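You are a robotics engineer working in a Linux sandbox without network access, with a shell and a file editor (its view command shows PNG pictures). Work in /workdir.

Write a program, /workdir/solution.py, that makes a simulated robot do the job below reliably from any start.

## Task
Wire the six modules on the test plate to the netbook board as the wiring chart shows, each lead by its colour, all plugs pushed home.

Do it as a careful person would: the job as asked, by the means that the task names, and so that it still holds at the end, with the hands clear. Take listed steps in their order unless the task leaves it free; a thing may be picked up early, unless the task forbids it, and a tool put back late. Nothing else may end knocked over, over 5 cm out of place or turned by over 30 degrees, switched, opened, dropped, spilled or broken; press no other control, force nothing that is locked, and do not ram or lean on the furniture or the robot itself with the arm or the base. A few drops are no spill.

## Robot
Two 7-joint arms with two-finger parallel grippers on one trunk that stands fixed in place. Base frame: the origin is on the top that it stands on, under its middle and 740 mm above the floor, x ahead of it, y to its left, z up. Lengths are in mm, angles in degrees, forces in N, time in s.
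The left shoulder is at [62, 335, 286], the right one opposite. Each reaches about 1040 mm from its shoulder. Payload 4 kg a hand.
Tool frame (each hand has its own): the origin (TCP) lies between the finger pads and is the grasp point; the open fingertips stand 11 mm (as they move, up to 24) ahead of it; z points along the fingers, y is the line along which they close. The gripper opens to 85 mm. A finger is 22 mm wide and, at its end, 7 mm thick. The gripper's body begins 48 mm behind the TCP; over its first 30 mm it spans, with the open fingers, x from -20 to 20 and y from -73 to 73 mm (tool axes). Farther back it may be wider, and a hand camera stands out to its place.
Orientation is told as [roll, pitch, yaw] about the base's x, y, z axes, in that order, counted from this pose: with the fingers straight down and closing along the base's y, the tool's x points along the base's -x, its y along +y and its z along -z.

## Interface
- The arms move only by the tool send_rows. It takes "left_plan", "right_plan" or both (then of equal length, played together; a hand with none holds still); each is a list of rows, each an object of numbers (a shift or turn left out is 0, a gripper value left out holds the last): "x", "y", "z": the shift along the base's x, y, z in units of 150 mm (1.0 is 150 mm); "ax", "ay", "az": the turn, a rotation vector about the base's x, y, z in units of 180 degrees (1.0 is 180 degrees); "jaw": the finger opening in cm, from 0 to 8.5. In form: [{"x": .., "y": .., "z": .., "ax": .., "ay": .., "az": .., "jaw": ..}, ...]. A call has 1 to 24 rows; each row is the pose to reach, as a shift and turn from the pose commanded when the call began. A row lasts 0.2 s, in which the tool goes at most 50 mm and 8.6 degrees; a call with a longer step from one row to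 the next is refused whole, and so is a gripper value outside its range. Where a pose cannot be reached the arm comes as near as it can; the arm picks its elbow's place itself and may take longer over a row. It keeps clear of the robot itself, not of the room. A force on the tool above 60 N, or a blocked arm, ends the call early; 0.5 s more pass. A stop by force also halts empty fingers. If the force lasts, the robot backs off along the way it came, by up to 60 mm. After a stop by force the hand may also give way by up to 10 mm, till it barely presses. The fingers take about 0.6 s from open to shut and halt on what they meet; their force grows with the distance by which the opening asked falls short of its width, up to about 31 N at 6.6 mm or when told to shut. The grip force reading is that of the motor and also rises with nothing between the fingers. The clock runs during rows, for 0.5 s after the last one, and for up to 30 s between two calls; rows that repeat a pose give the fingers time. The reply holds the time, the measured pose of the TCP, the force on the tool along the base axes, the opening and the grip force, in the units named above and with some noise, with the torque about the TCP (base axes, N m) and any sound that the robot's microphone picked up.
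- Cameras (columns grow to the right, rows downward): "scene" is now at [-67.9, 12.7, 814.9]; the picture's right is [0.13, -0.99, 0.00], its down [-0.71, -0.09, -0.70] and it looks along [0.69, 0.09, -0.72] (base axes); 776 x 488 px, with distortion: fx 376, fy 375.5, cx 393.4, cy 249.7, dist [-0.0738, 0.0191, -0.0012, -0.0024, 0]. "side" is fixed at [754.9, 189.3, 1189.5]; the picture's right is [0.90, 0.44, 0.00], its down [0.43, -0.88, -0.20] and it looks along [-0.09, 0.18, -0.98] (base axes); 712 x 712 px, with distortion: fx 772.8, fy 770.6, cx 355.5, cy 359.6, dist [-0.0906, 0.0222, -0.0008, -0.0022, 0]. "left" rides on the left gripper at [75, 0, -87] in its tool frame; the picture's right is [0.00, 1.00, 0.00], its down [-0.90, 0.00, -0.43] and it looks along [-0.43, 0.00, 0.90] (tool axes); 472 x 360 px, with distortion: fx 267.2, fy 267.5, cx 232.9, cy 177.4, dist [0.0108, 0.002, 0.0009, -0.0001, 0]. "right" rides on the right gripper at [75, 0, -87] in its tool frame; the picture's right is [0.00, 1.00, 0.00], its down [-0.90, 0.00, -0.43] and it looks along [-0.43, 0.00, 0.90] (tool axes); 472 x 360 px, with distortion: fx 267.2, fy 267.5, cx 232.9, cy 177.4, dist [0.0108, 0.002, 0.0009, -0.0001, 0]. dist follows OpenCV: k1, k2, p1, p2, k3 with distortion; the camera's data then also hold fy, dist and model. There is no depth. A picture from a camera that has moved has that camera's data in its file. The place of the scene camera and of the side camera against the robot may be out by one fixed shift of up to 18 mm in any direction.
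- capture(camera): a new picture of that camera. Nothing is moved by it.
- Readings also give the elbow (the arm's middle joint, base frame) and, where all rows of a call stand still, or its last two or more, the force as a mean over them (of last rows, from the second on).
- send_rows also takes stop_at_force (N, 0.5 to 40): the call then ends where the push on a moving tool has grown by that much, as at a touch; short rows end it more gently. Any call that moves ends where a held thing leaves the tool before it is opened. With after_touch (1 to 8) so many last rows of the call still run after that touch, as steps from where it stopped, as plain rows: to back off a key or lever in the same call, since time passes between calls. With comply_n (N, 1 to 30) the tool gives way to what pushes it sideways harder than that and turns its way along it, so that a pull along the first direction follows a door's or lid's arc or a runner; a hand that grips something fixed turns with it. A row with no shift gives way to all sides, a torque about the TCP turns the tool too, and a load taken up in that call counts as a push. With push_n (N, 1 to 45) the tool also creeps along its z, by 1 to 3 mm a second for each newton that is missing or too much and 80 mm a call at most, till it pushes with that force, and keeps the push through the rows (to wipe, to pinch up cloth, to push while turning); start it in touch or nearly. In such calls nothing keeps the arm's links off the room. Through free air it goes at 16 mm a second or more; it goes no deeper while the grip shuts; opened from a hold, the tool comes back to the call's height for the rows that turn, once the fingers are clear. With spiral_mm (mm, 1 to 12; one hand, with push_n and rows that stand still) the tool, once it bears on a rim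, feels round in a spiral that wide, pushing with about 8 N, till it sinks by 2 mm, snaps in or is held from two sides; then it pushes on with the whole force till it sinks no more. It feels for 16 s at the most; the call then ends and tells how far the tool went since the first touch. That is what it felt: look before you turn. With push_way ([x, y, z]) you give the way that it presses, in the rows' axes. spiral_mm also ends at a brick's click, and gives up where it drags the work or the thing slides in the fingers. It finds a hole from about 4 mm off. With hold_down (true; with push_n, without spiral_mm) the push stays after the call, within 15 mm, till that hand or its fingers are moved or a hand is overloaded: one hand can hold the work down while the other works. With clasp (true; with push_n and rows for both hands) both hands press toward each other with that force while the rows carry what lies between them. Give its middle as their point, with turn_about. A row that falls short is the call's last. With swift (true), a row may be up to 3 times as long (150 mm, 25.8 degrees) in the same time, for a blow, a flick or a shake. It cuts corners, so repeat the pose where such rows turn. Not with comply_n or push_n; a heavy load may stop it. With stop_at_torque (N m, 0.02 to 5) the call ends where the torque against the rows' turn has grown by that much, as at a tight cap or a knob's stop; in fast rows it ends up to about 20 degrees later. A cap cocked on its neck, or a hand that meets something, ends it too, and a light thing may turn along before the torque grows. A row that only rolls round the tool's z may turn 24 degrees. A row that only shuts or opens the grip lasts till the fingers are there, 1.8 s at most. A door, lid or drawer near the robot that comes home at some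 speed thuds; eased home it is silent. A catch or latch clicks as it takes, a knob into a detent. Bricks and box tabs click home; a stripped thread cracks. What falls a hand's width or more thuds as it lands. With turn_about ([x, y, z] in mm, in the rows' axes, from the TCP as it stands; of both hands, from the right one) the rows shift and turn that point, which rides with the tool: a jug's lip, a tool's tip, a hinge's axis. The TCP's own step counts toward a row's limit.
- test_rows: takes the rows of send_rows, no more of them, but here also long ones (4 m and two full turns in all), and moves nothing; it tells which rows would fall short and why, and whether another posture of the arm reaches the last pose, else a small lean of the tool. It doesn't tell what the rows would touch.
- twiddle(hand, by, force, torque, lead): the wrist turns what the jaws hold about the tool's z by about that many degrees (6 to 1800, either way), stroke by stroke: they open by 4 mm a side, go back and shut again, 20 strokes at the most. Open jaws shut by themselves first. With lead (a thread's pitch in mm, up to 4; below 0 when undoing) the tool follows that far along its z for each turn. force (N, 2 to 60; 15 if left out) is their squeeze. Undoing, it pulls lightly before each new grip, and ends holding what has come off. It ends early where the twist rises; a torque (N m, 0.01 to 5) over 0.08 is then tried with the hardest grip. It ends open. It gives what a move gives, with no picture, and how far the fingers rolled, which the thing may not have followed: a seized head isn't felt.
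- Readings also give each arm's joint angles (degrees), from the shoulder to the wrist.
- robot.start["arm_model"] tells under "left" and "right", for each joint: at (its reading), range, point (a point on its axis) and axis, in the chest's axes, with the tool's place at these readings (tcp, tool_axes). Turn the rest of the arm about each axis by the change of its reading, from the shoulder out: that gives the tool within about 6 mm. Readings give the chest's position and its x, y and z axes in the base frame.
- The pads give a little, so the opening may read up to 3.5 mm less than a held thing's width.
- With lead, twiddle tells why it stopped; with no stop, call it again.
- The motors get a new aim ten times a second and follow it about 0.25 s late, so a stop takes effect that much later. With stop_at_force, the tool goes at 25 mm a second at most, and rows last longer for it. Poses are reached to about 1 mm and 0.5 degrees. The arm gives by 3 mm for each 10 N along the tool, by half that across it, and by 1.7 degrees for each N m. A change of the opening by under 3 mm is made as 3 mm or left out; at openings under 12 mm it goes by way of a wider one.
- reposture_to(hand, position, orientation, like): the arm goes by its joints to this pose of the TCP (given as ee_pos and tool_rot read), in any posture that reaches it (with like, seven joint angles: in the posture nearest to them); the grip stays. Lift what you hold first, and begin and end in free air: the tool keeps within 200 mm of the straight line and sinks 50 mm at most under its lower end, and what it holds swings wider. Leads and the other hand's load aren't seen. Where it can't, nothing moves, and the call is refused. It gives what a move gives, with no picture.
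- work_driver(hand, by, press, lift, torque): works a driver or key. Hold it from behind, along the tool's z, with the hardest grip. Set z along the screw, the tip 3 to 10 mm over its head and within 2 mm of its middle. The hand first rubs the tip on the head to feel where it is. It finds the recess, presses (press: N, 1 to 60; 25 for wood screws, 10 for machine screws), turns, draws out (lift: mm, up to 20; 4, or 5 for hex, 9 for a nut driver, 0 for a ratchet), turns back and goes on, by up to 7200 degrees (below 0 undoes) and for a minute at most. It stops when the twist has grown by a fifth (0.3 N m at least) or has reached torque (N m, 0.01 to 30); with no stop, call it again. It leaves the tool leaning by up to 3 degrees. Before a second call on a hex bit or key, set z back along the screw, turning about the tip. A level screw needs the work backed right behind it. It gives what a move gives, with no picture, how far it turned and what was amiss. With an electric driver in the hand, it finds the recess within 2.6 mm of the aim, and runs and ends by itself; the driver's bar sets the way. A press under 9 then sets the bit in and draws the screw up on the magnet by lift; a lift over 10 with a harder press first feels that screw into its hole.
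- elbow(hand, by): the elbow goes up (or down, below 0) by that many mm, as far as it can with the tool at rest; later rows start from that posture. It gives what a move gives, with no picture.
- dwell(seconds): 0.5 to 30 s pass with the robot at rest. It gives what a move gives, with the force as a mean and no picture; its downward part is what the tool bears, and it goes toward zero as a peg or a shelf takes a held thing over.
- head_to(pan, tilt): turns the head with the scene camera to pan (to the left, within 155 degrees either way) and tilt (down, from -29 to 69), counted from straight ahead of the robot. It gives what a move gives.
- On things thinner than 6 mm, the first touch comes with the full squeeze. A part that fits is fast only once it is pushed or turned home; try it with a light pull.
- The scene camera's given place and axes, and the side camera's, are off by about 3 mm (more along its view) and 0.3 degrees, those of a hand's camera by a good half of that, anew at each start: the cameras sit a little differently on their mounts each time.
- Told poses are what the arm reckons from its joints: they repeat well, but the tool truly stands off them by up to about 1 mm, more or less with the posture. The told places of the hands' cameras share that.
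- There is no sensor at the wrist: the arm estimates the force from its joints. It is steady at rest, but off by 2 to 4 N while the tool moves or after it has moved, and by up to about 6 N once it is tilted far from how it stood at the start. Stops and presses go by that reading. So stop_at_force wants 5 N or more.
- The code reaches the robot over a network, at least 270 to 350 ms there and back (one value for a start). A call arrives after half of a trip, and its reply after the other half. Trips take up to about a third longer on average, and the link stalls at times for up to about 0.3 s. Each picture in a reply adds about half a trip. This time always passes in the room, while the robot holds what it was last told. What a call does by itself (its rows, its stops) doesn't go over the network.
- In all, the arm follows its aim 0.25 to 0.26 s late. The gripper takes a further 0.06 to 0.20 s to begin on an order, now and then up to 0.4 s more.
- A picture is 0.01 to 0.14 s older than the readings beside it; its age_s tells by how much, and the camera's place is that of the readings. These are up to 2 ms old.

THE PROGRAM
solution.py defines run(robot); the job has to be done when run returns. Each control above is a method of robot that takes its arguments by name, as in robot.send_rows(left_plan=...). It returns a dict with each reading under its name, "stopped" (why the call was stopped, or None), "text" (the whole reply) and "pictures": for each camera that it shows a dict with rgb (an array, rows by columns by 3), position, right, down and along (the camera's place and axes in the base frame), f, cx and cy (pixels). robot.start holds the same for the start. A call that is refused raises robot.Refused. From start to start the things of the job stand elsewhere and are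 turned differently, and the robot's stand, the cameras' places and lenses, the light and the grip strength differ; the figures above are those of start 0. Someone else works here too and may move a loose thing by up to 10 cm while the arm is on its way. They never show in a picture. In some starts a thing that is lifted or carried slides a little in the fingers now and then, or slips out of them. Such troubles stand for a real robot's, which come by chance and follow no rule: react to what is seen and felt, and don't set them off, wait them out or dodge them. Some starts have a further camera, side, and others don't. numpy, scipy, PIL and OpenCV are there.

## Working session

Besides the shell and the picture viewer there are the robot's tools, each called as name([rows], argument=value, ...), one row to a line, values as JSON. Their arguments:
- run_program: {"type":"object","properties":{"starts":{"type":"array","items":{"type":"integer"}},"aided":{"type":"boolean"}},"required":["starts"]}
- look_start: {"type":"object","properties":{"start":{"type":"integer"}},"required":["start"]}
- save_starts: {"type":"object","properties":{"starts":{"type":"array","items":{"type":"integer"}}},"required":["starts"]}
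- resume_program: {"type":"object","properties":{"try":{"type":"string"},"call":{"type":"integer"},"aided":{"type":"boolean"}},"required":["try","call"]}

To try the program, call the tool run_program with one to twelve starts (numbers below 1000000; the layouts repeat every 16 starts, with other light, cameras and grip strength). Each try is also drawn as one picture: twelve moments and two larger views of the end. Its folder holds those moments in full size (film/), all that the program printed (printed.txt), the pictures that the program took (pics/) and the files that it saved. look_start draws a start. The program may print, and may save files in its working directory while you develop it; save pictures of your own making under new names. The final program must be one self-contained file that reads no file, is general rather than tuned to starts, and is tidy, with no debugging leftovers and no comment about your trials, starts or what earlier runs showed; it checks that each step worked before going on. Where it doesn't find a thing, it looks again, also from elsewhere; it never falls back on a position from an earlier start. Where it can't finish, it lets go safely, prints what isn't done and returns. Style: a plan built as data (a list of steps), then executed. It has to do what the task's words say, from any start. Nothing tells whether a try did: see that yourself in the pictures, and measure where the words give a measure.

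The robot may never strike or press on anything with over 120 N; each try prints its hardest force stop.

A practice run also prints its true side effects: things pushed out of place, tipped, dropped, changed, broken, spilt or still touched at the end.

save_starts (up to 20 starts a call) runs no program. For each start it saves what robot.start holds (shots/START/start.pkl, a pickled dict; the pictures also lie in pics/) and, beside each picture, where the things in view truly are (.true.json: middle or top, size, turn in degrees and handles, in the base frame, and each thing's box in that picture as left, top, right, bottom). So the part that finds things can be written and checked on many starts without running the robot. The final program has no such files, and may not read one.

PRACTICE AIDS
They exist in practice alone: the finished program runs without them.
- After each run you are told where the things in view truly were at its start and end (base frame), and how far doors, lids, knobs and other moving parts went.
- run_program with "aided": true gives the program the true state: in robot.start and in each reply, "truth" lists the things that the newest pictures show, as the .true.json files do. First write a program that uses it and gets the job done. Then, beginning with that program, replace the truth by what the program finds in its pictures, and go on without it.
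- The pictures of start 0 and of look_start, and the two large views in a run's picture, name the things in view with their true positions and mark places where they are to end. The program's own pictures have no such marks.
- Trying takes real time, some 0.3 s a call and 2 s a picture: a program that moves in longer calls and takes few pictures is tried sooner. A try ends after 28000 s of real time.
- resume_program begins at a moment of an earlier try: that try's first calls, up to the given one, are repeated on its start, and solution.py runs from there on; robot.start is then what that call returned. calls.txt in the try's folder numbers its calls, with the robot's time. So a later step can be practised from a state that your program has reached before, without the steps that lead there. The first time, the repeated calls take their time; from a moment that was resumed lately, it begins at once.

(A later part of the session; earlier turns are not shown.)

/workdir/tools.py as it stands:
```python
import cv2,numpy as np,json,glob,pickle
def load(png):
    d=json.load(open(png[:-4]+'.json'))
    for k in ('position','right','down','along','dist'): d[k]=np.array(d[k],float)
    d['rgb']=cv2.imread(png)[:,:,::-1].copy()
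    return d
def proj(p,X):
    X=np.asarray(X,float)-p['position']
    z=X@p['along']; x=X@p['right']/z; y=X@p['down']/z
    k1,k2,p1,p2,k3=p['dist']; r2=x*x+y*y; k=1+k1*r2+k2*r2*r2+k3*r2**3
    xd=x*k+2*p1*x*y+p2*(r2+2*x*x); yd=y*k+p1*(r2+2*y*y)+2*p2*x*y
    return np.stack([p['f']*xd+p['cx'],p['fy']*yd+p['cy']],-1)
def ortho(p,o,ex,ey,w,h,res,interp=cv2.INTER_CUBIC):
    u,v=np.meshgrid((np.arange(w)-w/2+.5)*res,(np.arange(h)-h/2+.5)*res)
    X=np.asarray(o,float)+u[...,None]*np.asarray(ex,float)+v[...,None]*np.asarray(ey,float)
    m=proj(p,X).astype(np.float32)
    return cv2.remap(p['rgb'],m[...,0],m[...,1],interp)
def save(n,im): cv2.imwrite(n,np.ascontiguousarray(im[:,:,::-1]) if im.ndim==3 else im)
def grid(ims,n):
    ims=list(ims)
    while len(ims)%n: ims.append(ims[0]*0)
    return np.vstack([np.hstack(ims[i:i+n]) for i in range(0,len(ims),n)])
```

View /workdir/v/a.png

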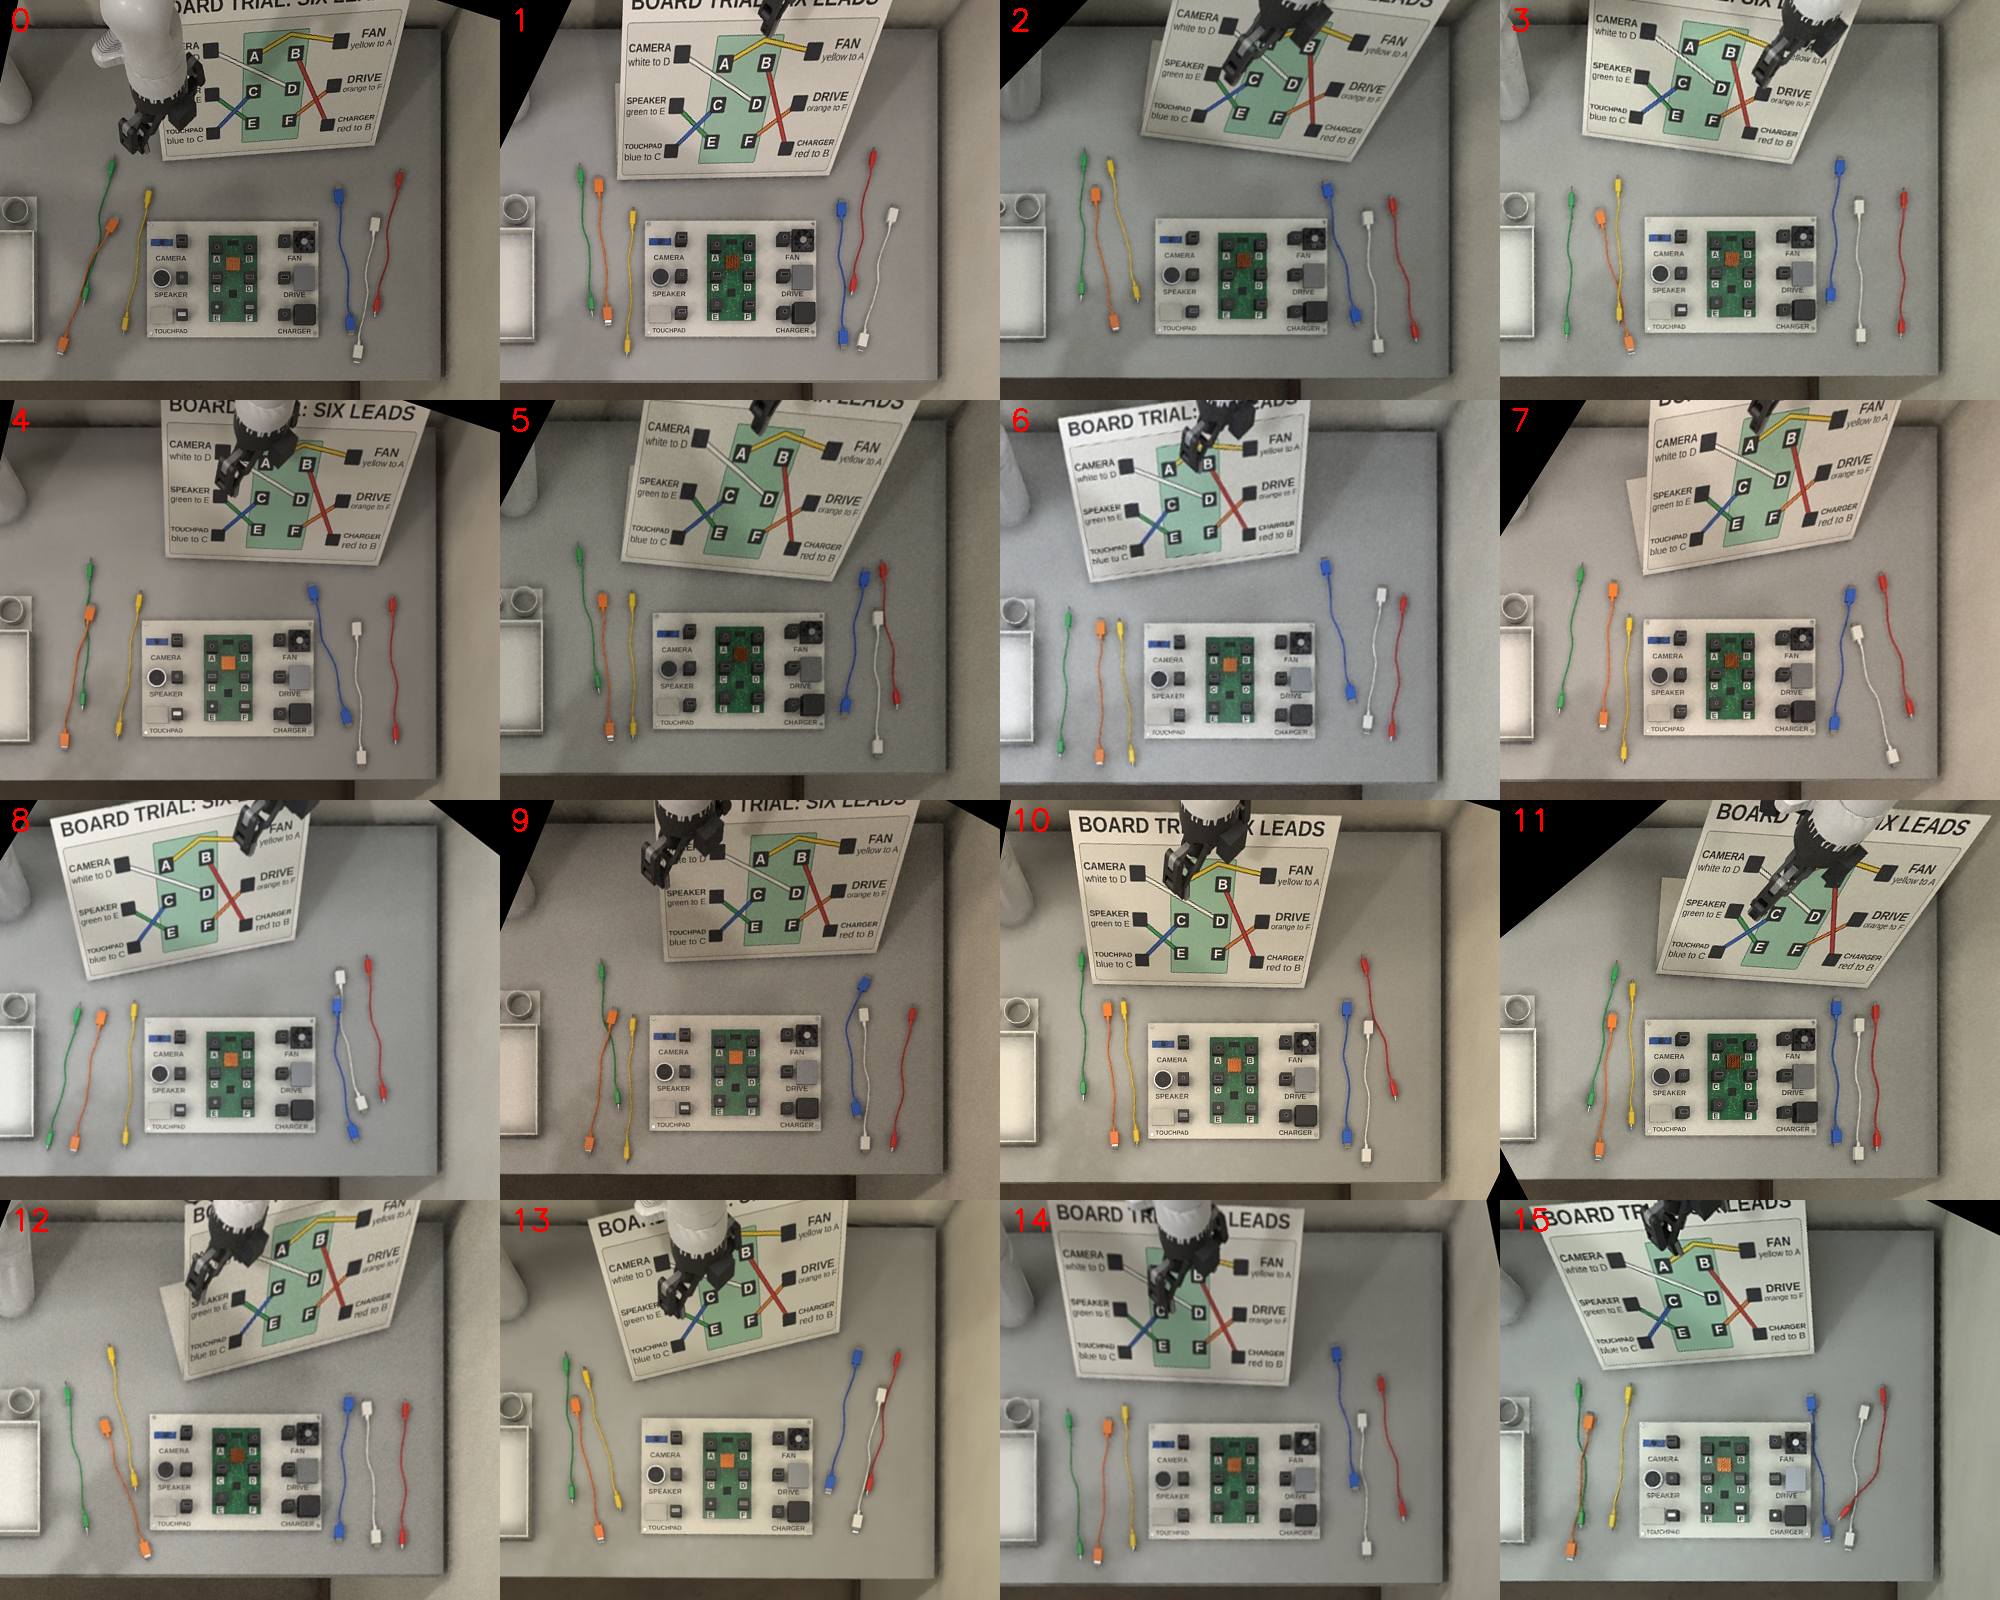

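```bash
cd /workdir; cat > base0.py <<'E'
import numpy as np, cv2, time, pickle
from scipy.spatial.transform import Rotation as Rot
R0=np.diag([-1.,1,-1])
S=.5**.5
U=np.array([S,S,0]);V=np.array([-S,S,0]);Z=np.array([0,0,1.])
C=np.array([623.,396,0])
def T(u,v,z): return C+u*U+v*V+z*Z
def rotm(rpy): return Rot.from_euler('xyz',rpy,degrees=True).as_matrix()@R0
def tool(az,tilt):
    """az: heading (deg, base) of the tool's -x when upright; tilt>0 leans the fingers toward the heading"""
    return Rot.from_euler('z',az,degrees=True).as_matrix()@Rot.from_euler('y',-tilt,degrees=True).as_matrix()@R0
class Arm:
    def __init__(s,robot,hand):
        s.r=robot;s.h=hand;s.take(robot.start);s.cp,s.cR=s.p.copy(),s.R.copy()
    def take(s,d):
        s.d=d;s.p=np.array(d[s.h+'_ee_pos'],float);s.R=rotm(d[s.h+'_tool_rot']);s.q=d[s.h+'_joint angles'];s.f=np.array(d[s.h+'_wrist_force']);s.gap=d[s.h+'_finger_gap']
    def rows(s,p,R,step=40,astep=7,jaw=None,hold=0):
        dp=p-s.cp;rv=Rot.from_matrix(R@s.cR.T).as_rotvec(degrees=True)
        n=max(1,int(np.ceil(max(np.linalg.norm(dp)/step,np.linalg.norm(rv)/astep))))
        return dp,rv,n
    def move(s,p=None,R=None,step=40,astep=7,jaw=None,hold=0,**kw):
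        p=s.cp if p is None else np.asarray(p,float);R=s.cR if R is None else R
        while True:
            dp,rv,n=s.rows(p,R,step,astep)
            m=min(n,24-hold);rows=[]
            for i in list(range(1,m+1))+[m]*hold:
                a=dp*i/n/150;b=rv*i/n/180
                row=dict(x=a[0],y=a[1],z=a[2],ax=b[0],ay=b[1],az=b[2])
                if jaw is not None: row['jaw']=jaw/10
                rows.append({k:float(v) for k,v in row.items()})
            d=s.r.send_rows(**{s.h+'_plan':rows},**kw);s.take(d)
            s.cp=s.cp+dp*m/n;s.cR=Rot.from_rotvec(rv*m/n,degrees=True).as_matrix()@s.cR
            e=np.linalg.norm(s.cp-s.p);ea=np.degrees(Rot.from_matrix(s.cR@s.R.T).magnitude())
            print(f"t={d['clock']} {s.h} err {np.round(s.p-s.cp,1)} {ea:.1f} q={s.q} f={s.f} gap={s.gap} stop={d['stopped']} pics={list(d['pictures'])}")
            if d['stopped'] or e>8 or ea>4:
                print(d['text']); s.cp,s.cR=s.p.copy(),s.R.copy(); return d
            if m==n: return d
    def shot(s,cam=None):
        cam=cam or s.h
        return s.r.capture(camera=cam)['pictures'][cam]
    def view(s,target,az,tilt,dist,**kw):
        R=tool(az,tilt)
        cam=target-dist*(R@np.array([-.43,0,.903]))
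        return s.move(cam-R@np.array([75,0,-87.]),R,**kw)
E
cat base0.py > solution.py; cat >> solution.py <<'E'
def run(robot):
    L=Arm(robot,'left')
    t=time.time()
    d=L.move(L.p+[60,-60,0]); print(d['text'],time.time()-t)
    d=robot.capture(camera='left'); print(d['text'],time.time()-t,list(d))
    for az in (0,):
        L.view(T(0,0,10),az,-20,330,hold=1);L.shot()
        L.view(T(0,0,10),az,-10,250,hold=1);L.shot()
    for az in (-45,45):
      for u,v in [(-110,70),(-110,0),(-110,-70),(0,-60),(0,0),(0,60),(110,70),(110,0),(110,-70)]:
        L.view(T(u,v,20),az,-10,170,hold=1);L.shot()
    L.view(T(0,0,10),45,-10,350,hold=1);L.shot('scene');L.shot('side')
    print(time.time()-t)
E
```

```text
(no output)
```

run_program(starts=[1])

```text
start 1: the program ran to its end; ended at 49 s after 45 calls; force stops 0; side effects: none; picture: runs/002_start1/film.png
truly, at the start (base frame, mm): white lead middle [830.0, 602.0, 2.0]; white plug middle [899.0, 490.0, 5.0], turned 32.0 degrees; white plug middle [760.0, 714.0, 5.0], turned 32.0 degrees; green lead middle [368.0, 246.0, 2.0]; green plug middle [470.0, 159.0, 6.0], turned 50.0 degrees; green plug middle [265.0, 332.0, 6.0], turned 50.0 degrees; blue lead middle [774.0, 559.0, 2.0]; blue plug middle [868.0, 467.0, 5.0], turned 46.0 degrees; blue plug middle [680.0, 650.0, 5.0], turned 46.0 degrees; yellow lead middle [489.0, 249.0, 2.0]; yellow plug middle [578.0, 152.0, 6.0], turned 43.0 degrees; yellow plug middle [399.0, 346.0, 6.0], turned 43.0 degrees; orange lead middle [406.0, 256.0, 2.0]; orange plug middle [505.0, 169.0, 5.0], turned 49.0 degrees; orange plug middle [306.0, 342.0, 5.0], turned 49.0 degrees; red lead middle [730.0, 660.0, 2.0]
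truly, at the end (base frame, mm): white lead middle [830.0, 602.0, 2.0]; white plug middle [899.0, 490.0, 5.0], turned 32.0 degrees; white plug middle [760.0, 714.0, 5.0], turned 32.0 degrees; green lead middle [368.0, 246.0, 2.0]; green plug middle [470.0, 159.0, 6.0], turned 50.0 degrees; green plug middle [265.0, 332.0, 6.0], turned 50.0 degrees; blue lead middle [774.0, 559.0, 2.0]; blue plug middle [868.0, 467.0, 5.0], turned 46.0 degrees; blue plug middle [680.0, 650.0, 5.0], turned 46.0 degrees; yellow lead middle [489.0, 249.0, 2.0]; yellow plug middle [578.0, 152.0, 6.0], turned 43.0 degrees; yellow plug middle [399.0, 346.0, 6.0], turned 43.0 degrees; orange lead middle [406.0, 256.0, 2.0]; orange plug middle [505.0, 169.0, 5.0], turned 49.0 degrees; orange plug middle [306.0, 342.0, 5.0], turned 49.0 degrees; red lead middle [730.0, 660.0, 2.0]
ght_moment: [-0.14, 0.11, 0.02]
right_finger_gap: 85.2
right_grasp_force: 0.1
right_joint angles: [-29.7, 26.9, -42.9, 91.4, 19.2, 69.3, 163.0]
right_elbow: [219.0, -429.1, 662.9]
left joints allow a turn about the tool's z of: [350.0, 0.0]
chest position: [-0.1, -0.1, 285.9]
chest axes: [[1.0, 0.0, 0.0], [0.0, 1.0, 0.0], [0.0, 0.0, 1.0]]
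head pan, tilt: [26.6, 54.6]
t=45.3 left err [-114.7   74.4    0.3] 0.6 q=[4.2, 82.1, 97.6, 52.3, -87.7, 110.6, -175.5] f=[-0.8  0.6  0.1] gap=85.2 stop=None pics=[]
clock: 45.3
left_ee_pos: [645.1, 508.2, 85.5]
left_tool_rot: [-0.1, 9.7, 44.5]
left_wrist_force: [-0.8, 0.6, 0.1]
left_moment: [0.07, -0.19, -0.07]
left_finger_gap: 85.2
left_grasp_force: 0.0
left_joint angles: [4.2, 82.1, 97.6, 52.3, -87.7, 110.6, -175.5]
left_elbow: [477.0, 312.2, 337.9]
left hand out of reach, approached as far as the arm can: row 1 (row 1: joint 7 at its end (1 is at the shoulder); short by 33.0 mm and 0.0 degrees)
right_ee_pos: [499.1, -336.5, 244.5]
right_tool_rot: [0.0, 0.0, -0.1]
right_wrist_force: [0.4, 0.6, 0.5]
right_moment: [-0.16, 0.1, 0.02]
right_finger_gap: 85.2
right_grasp_force: 0.1
right_joint angles: [-29.7, 26.9, -42.9, 91.4, 19.2, 69.3, 163.0]
right_elbow: [219.0, -429.1, 662.9]
left joints allow a turn about the tool's z of: [350.0, 0.0]
chest position: [-0.1, -0.1, 285.9]
chest axes: [[1.0, 0.0, 0.0], [0.0, 1.0, 0.0], [0.0, 0.0, 1.0]]
head pan, tilt: [26.6, 54.6]
t=47.5 left err [ 13.6  45.5 -54.9] 0.6 q=[16.5, 72.2, 101.2, 61.8, -78.3, 117.6, -175.3] f=[ 0.3 -0.1 -1.2] gap=85.2 stop=None pics=[]
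clock: 47.5
left_ee_pos: [612.1, 417.0, 193.8]
left_tool_rot: [-0.1, 9.7, 44.5]
left_wrist_force: [0.3, -0.1, -1.2]
left_moment: [-0.09, 0.09, -0.12]
left_finger_gap: 85.2
left_grasp_force: 0.0
left_joint angles: [16.5, 72.2, 101.2, 61.8, -78.3, 117.6, -175.3]
left_elbow: [450.0, 228.1, 408.1]
left hand out of reach, approached as far as the arm can: row 5 (row 5: joint 6, 7 at its end (1 is at the shoulder); short by 37.0 mm and 0.0 degrees)
right_ee_pos: [499.1, -336.6, 244.4]
right_tool_rot: [0.0, 0.0, -0.1]
right_wrist_force: [0.4, 0.6, 0.5]
right_moment: [-0.15, 0.1, 0.01]
right_finger_gap: 85.2
right_grasp_force: 0.0
right_joint angles: [-29.7, 27.0, -42.9, 91.4, 19.2, 69.3, 163.0]
right_elbow: [219.0, -429.1, 662.9]
left joints allow a turn about the tool's z of: [360.0, 0.0]
chest position: [-0.1, -0.1, 285.9]
chest axes: [[1.0, 0.0, 0.0], [0.0, 1.0, 0.0], [0.0, 0.0, 1.0]]
head pan, tilt: [26.6, 54.6]
37.06782341003418
```

```bash
cd /workdir; ls runs/002_start1 runs/002_start1/pics | head -70; grep '^t=' runs/002_start1/printed.txt; head -50 runs/002_start1/printed.txt | cut -c1-200; head -5 runs/002_start1/calls.txt | cut -c1-300
```

```text
runs/002_start1:
calls.txt
film
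film.png
pics
printed.txt
solution.py

runs/002_start1/pics:
000_left.json
000_left.png
000_right.json
000_right.png
000_scene.json
000_scene.png
000_side.json
000_side.png
002_left.json
002_left.png
004_left.json
004_left.png
007_left.json
007_left.png
010_left.json
010_left.png
012_left.json
012_left.png
014_left.json
014_left.png
017_left.json
017_left.png
019_left.json
019_left.png
021_left.json
021_left.png
024_left.json
024_left.png
026_left.json
026_left.png
028_left.json
028_left.png
031_left.json
031_left.png
034_left.json
034_left.png
036_left.json
036_left.png
038_left.json
038_left.png
041_left.json
041_left.png
043_left.json
043_left.png
045_left.json
045_left.png
048_left.json
048_left.png
050_left.json
050_left.png
052_scene.json
052_scene.png
053_side.json
053_side.png
t=2.1 left err [-1.3  0.8  0.1] 0.0 q=[-22.2, 24.9, 10.1, 78.7, -4.4, 76.8, -147.6] f=[ 0.5  0.9 -0.7] gap=85.2 stop=None pics=[]
t=4.9 left err [-0.8  0.5  0.2] 0.1 q=[-3.8, 60.8, 10.5, 23.6, -6.2, 115.8, -171.2] f=[0.  0.5 0.8] gap=85.2 stop=None pics=[]
t=7.7 left err [ 0.5  0.3 -0.1] 0.1 q=[1.2, 49.2, 16.8, 61.2, -10.9, 81.0, -166.2] f=[-0.4  0.2 -0.6] gap=85.2 stop=None pics=[]
t=10.6 left err [0.3 0.1 0.3] 0.3 q=[7.0, 38.6, 9.2, 97.3, 1.8, 51.3, -135.7] f=[0.5 0.  0.2] gap=85.2 stop=None pics=[]
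t=12.4 left err [ 0.2  0.5 -0.4] 0.3 q=[10.7, 44.0, 7.8, 85.5, 1.3, 58.3, -140.7] f=[ 0.4  1.  -0.3] gap=85.2 stop=None pics=[]
t=14.2 left err [ 0.3  0.5 -0.2] 0.3 q=[14.5, 50.3, 7.9, 71.4, -0.2, 66.5, -144.0] f=[ 0.   0.3 -0.5] gap=85.2 stop=None pics=[]
t=16.4 left err [ 0.3  0.3 -0.1] 0.3 q=[5.4, 58.7, 8.9, 52.7, -0.6, 75.8, -135.2] f=[-0.6  0.2 -0.6] gap=85.2 stop=None pics=[]
t=18.2 left err [ 0.   0.3 -0.3] 0.1 q=[1.7, 52.7, 7.6, 66.2, 1.5, 68.0, -132.4] f=[ 0.8 -0.8 -0.6] gap=85.2 stop=None pics=[]
t=20.0 left err [ 0.6 -0.   0.1] 0.1 q=[-1.9, 47.9, 8.2, 76.7, 2.0, 61.7, -128.4] f=[ 0.3 -0.6  0.1] gap=85.2 stop=None pics=[]
t=22.0 left err [-0.1  0.6  0. ] 0.1 q=[-9.6, 59.2, 9.0, 51.7, 0.9, 74.5, -120.8] f=[-0.7  0.8 -0.1] gap=85.2 stop=None pics=[]
t=24.0 left err [ 0.4  0.  -0.3] 0.1 q=[-5.7, 66.8, 9.4, 34.7, -0.4, 84.6, -125.2] f=[ 0.6  0.1 -1. ] gap=85.2 stop=None pics=[]
t=26.8 left err [-9.9  7.9 -0.8] 0.5 q=[-4.1, 80.8, 11.4, 2.1, -3.4, 103.1, -129.1] f=[ 0.3  1.1 -1.1] gap=85.2 stop=None pics=[]
t=31.1 left err [0.3 0.9 0.6] 0.4 q=[22.6, 50.1, 56.3, 96.9, -46.8, 69.8, -175.2] f=[ 0.4 -0.2 -0.9] gap=85.2 stop=None pics=[]
t=33.1 left err [ 0.1 -0.   0.3] 0.3 q=[32.2, 65.0, 76.1, 87.6, -63.2, 88.4, -175.2] f=[ 0.8  0.6 -0.8] gap=85.2 stop=None pics=[]
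t=35.1 left err [-23.7  23.7   0.5] 0.3 q=[33.2, 86.3, 106.1, 81.5, -87.9, 116.5, -175.4] f=[ 0.3  0.4 -0.9] gap=85.2 stop=None pics=[]
t=36.6 left err [-88.7 -54.8   0.7] 0.7 q=[32.2, 86.0, 105.8, 80.4, -88.1, 115.9, -175.3] f=[ 0.8 -0.3 -0.2] gap=85.2 stop=None pics=[]
t=38.5 left err [-14.5 -27.7  -0.4] 0.6 q=[21.9, 84.1, 102.1, 70.2, -88.1, 113.6, -175.4] f=[-0.5 -0.4 -0.4] gap=85.2 stop=None pics=[]
t=40.3 left err [-0.1 -0.1 -0.1] 0.2 q=[16.9, 76.2, 89.1, 73.7, -74.3, 102.7, -167.7] f=[-0.1  0.5 -0.8] gap=85.2 stop=None pics=[]
t=42.5 left err [-18.3 -21.9   0.2] 0.2 q=[4.1, 82.1, 97.8, 52.8, -87.7, 110.7, -175.3] f=[-0.2 -0.8 -0.3] gap=85.2 stop=None pics=[]
t=43.9 left err [-66.   26.3   0.4] 0.6 q=[4.0, 82.1, 97.7, 52.3, -87.7, 110.6, -175.3] f=[-0.7  0.2 -0.2] gap=85.2 stop=None pics=[]
t=45.3 left err [-114.7   74.4    0.3] 0.6 q=[4.2, 82.1, 97.6, 52.3, -87.7, 110.6, -175.5] f=[-0.8  0.6  0.1] gap=85.2 stop=None pics=[]
t=47.5 left err [ 13.6  45.5 -54.9] 0.6 q=[16.5, 72.2, 101.2, 61.8, -78.3, 117.6, -175.3] f=[ 0.3 -0.1 -1.2] gap=85.2 stop=None pics=[]
t=2.1 left err [-1.3  0.8  0.1] 0.0 q=[-22.2, 24.9, 10.1, 78.7, -4.4, 76.8, -147.6] f=[ 0.5  0.9 -0.7] gap=85.2 stop=None pics=[]
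clock: 2.1
left_ee_pos: [484.6, 560.8, 285.3]
left_tool_rot: [0.0, 0.0, 0.0]
left_wrist_force: [0.5, 0.9, -0.7]
left_moment: [-0.05, 0.05, -0.02]
left_finger_gap: 85.2
left_grasp_force: 0.2
left_joint angles: [-22.2, 24.9, 10.1, 78.7, -4.4, 76.8, -147.6]
left_elbow: [223.0, 402.0, 667.1]
right_ee_pos: [499.4, -336.7, 244.4]
right_tool_rot: [0.0, 0.0, -0.1]
right_wrist_force: [0.2, -0.3, 0.2]
right_moment: [0.02, 0.07, 0.0]
right_finger_gap: 85.2
right_grasp_force: 0.0
right_joint angles: [-29.7, 27.0, -42.9, 91.3, 19.3, 69.3, 163.0]
right_elbow: [219.0, -429.1, 662.9]
left joints allow a turn about the tool's z of: [360.0, -30.0]
chest position: [-0.1, -0.1, 285.9]
chest axes: [[1.0, 0.0, 0.0], [0.0, 1.0, 0.0], [0.0, 0.0, 1.0]]
head pan, tilt: [26.6, 54.6] 1.2565367221832275
taken 1.7734036445617676 ['stopped', 'text', 'taken', 'pictures']
t=4.9 left err [-0.8  0.5  0.2] 0.1 q=[-3.8, 60.8, 10.5, 23.6, -6.2, 115.8, -171.2] f=[0.  0.5 0.8] gap=85.2 stop=None pics=[]
t=7.7 left err [ 0.5  0.3 -0.1] 0.1 q=[1.2, 49.2, 16.8, 61.2, -10.9, 81.0, -166.2] f=[-0.4  0.2 -0.6] gap=85.2 stop=None pics=[]
t=10.6 left err [0.3 0.1 0.3] 0.3 q=[7.0, 38.6, 9.2, 97.3, 1.8, 51.3, -135.7] f=[0.5 0.  0.2] gap=85.2 stop=None pics=[]
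t=12.4 left err [ 0.2  0.5 -0.4] 0.3 q=[10.7, 44.0, 7.8, 85.5, 1.3, 58.3, -140.7] f=[ 0.4  1.  -0.3] gap=85.2 stop=None pics=[]
t=14.2 left err [ 0.3  0.5 -0.2] 0.3 q=[14.5, 50.3, 7.9, 71.4, -0.2, 66.5, -144.0] f=[ 0.   0.3 -0.5] gap=85.2 stop=None pics=[]
t=16.4 left err [ 0.3  0.3 -0.1] 0.3 q=[5.4, 58.7, 8.9, 52.7, -0.6, 75.8, -135.2] f=[-0.6  0.2 -0.6] gap=85.2 stop=None pics=[]
t=18.2 left err [ 0.   0.3 -0.3] 0.1 q=[1.7, 52.7, 7.6, 66.2, 1.5, 68.0, -132.4] f=[ 0.8 -0.8 -0.6] gap=85.2 stop=None pics=[]
t=20.0 left err [ 0.6 -0.   0.1] 0.1 q=[-1.9, 47.9, 8.2, 76.7, 2.0, 61.7, -128.4] f=[ 0.3 -0.6  0.1] gap=85.2 stop=None pics=[]
t=22.0 left err [-0.1  0.6  0. ] 0.1 q=[-9.6, 59.2, 9.0, 51.7, 0.9, 74.5, -120.8] f=[-0.7  0.8 -0.1] gap=85.2 stop=None pics=[]
t=24.0 left err [ 0.4  0.  -0.3] 0.1 q=[-5.7, 66.8, 9.4, 34.7, -0.4, 84.6, -125.2] f=[ 0.6  0.1 -1. ] gap=85.2 stop=None pics=[]
t=26.8 left err [-9.9  7.9 -0.8] 0.5 q=[-4.1, 80.8, 11.4, 2.1, -3.4, 103.1, -129.1] f=[ 0.3  1.1 -1.1] gap=85.2 stop=None pics=[]
clock: 26.8
left_ee_pos: [749.9, 422.7, 84.4]
left_tool_rot: [0.5, 9.8, -44.9]
left_wrist_force: [0.3, 1.1, -1.1]
left_moment: [-0.08, 0.07, -0.12]
left_finger_gap: 85.2
left_grasp_force: 0.0
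left_joint angles: [-4.1, 80.8, 11.4, 2.1, -3.4, 103.1, -129.1]
left_elbow: [473.9, 365.0, 352.0]
left hand out of reach, approached as far as the arm can: row 2 (row 2: joint 4 at its end (1 is at the shoulder); short by 13.0 mm and 0.0 degrees)
right_ee_pos: [499.4, -336.2, 244.5]
right_tool_rot: [0.0, 0.0, -0.1]
right_wrist_force: [0.3, -0.1, 0.1]
right_moment: [-0.02, 0.11, 0.04]
right_finger_gap: 85.2
right_grasp_force: 0.0
1 2.1 s send_rows
2 2.4 s capture
3 4.9 s send_rows
4 5.2 s capture
5 7.7 s send_rows
```

View /workdir/runs/002_start1/film.png

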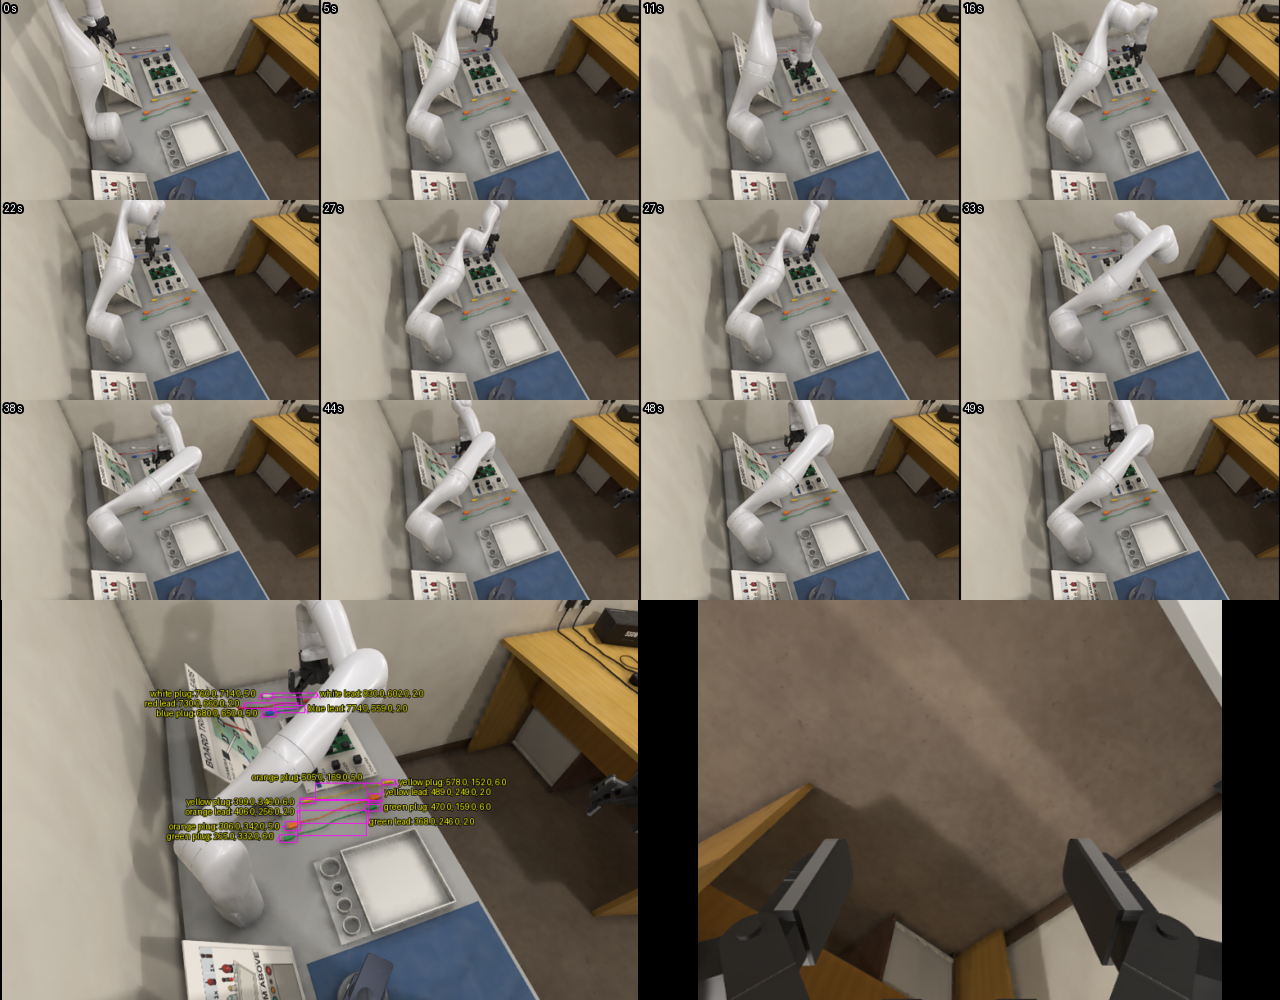

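```bash
cd /workdir; python3 -c "
from tools import *
ims=[cv2.resize(load(f'runs/002_start1/pics/{i:03d}_left.png')['rgb'],None,fx=2,fy=2,interpolation=cv2.INTER_CUBIC) for i in (7,12,19,26)]
save('v/a.png',grid(ims,2))
"
```

```text
(no output)
```

View /workdir/v/a.png

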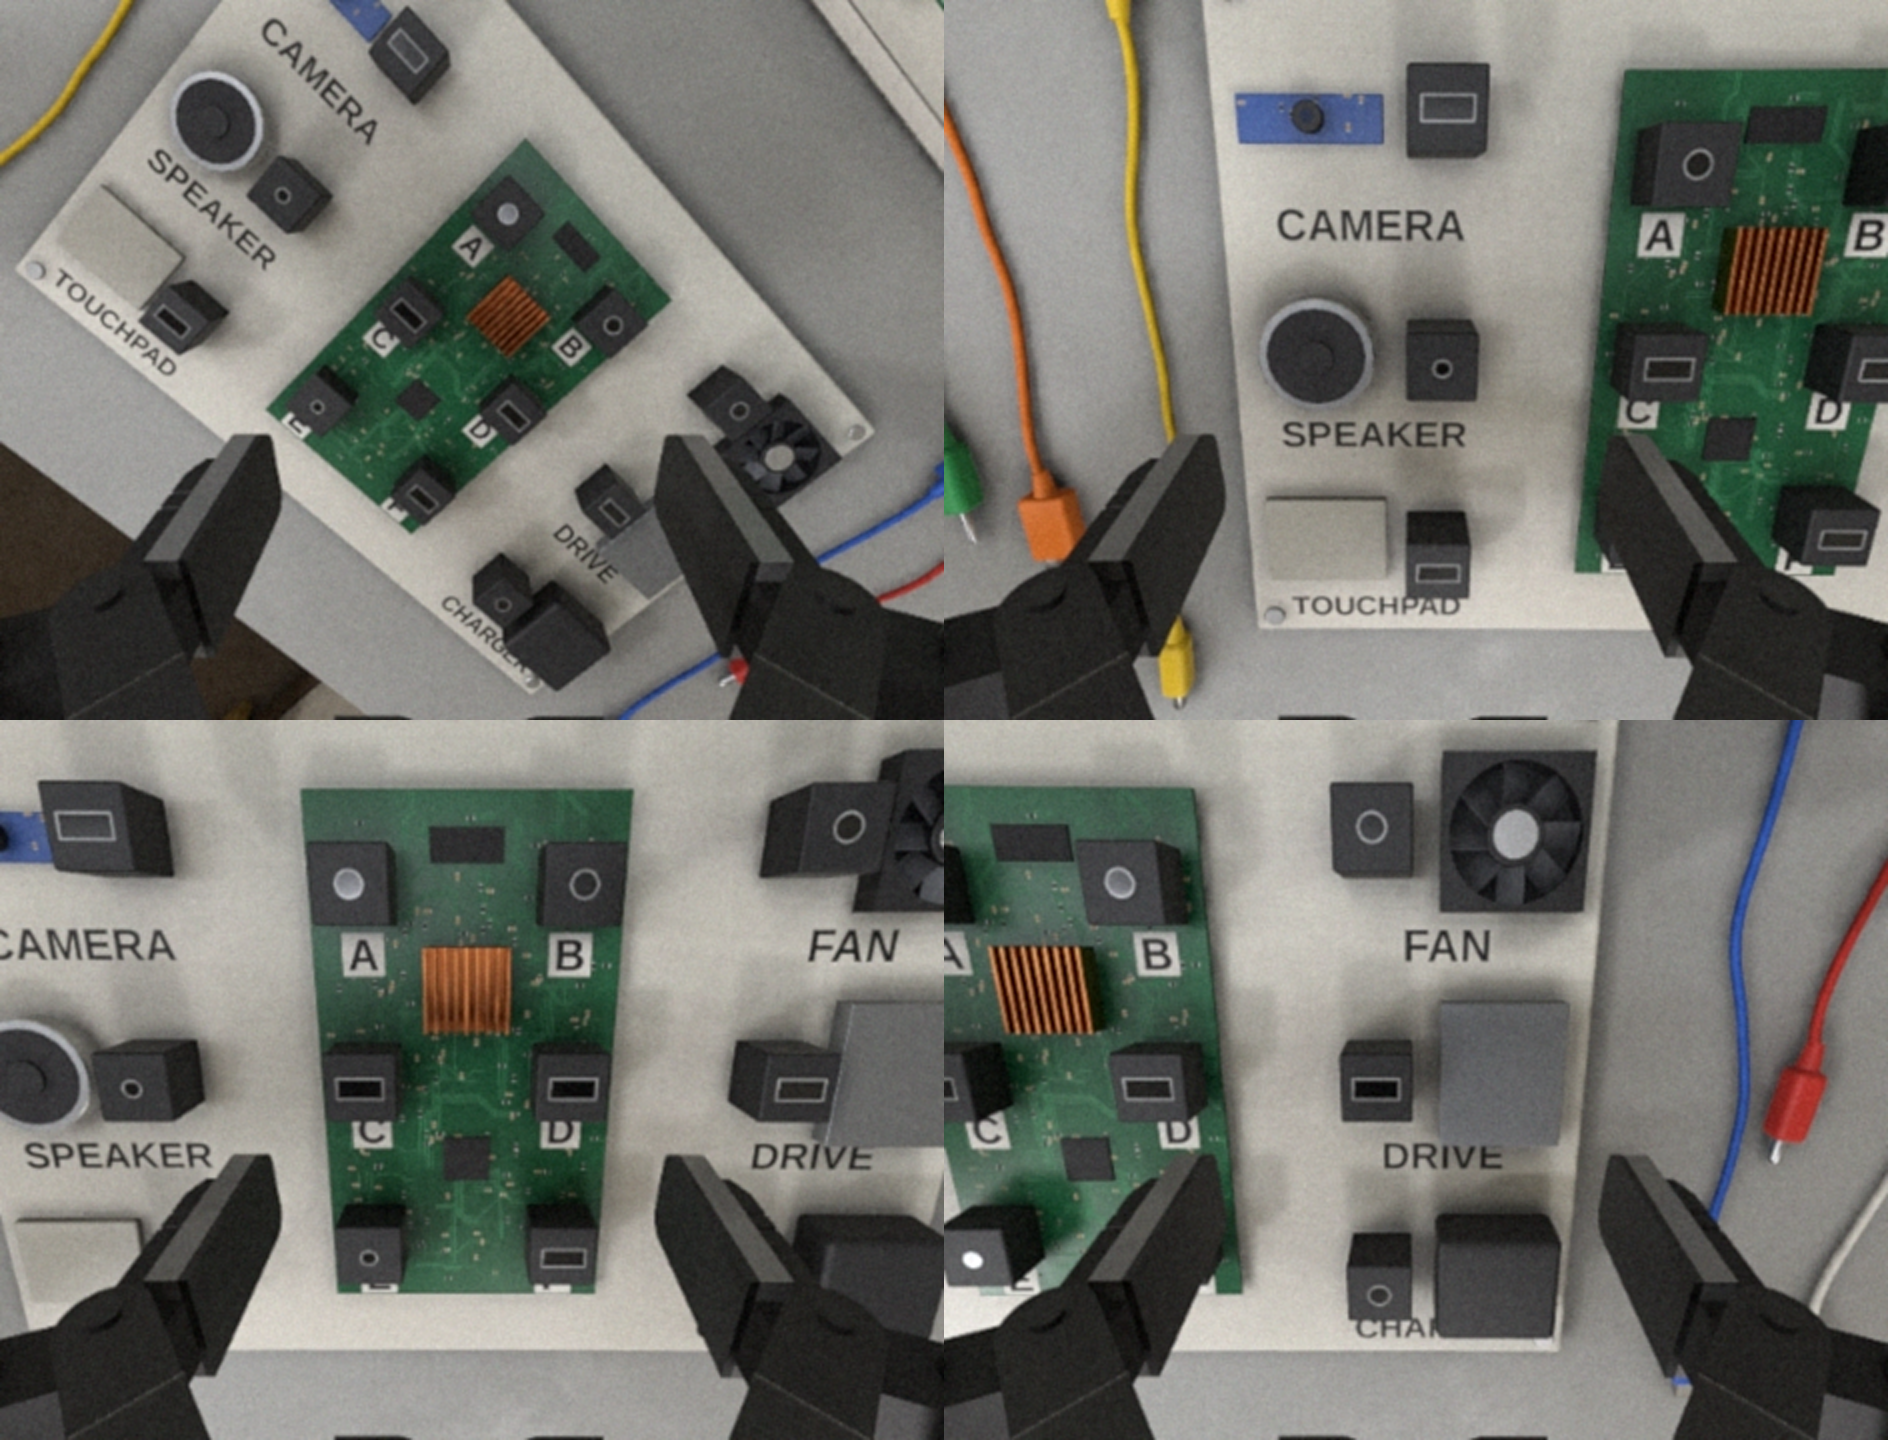

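```bash
cd /workdir; cat > m1.py <<'E'
from tools import *
from base0 import T,U,V,Z
ids=[4,7,10,12,14,17,19,21,24,26,28,31,34,36,38,41,43,45,48,50]
P=[load(f'runs/002_start1/pics/{i:03d}_left.png') for i in ids]
def mosaic(z,res=.25):
    st=[]
    for p in P:
        q=dict(p);im=p['rgb'].astype(np.float32).copy()
        mask=np.ones(im.shape[:2],np.uint8)
        cv2.fillPoly(mask,[np.array([[0,280],[110,210],[148,210],[148,270],[115,360],[0,360]]),np.array([[472,280],[365,210],[322,210],[322,270],[355,360],[472,360]])],0)
        mask[:2]=0;mask[-4:]=0;mask[:,:2]=0;mask[:,-2:]=0
        q['rgb']=np.dstack([im,mask.astype(np.float32)])
        o=ortho(q,T(0,0,z),U,-V,1500,1060,res,cv2.INTER_LINEAR)
        a=o[...,:3].copy();a[o[...,3]<.99]=np.nan
        st.append(a.astype(np.float16))
    st=np.array(st)
    out=np.zeros(st.shape[1:],np.uint8)
    for r in range(0,1060,106):
        out[r:r+106]=np.nan_to_num(np.nanmedian(st[:,r:r+106].astype(np.float32),0)).astype(np.uint8)
    return out
if __name__=='__main__':
    import warnings;warnings.simplefilter('ignore')
    save('v/a.png',mosaic(28))
E
python3 m1.py
```

```text
(no output)
```

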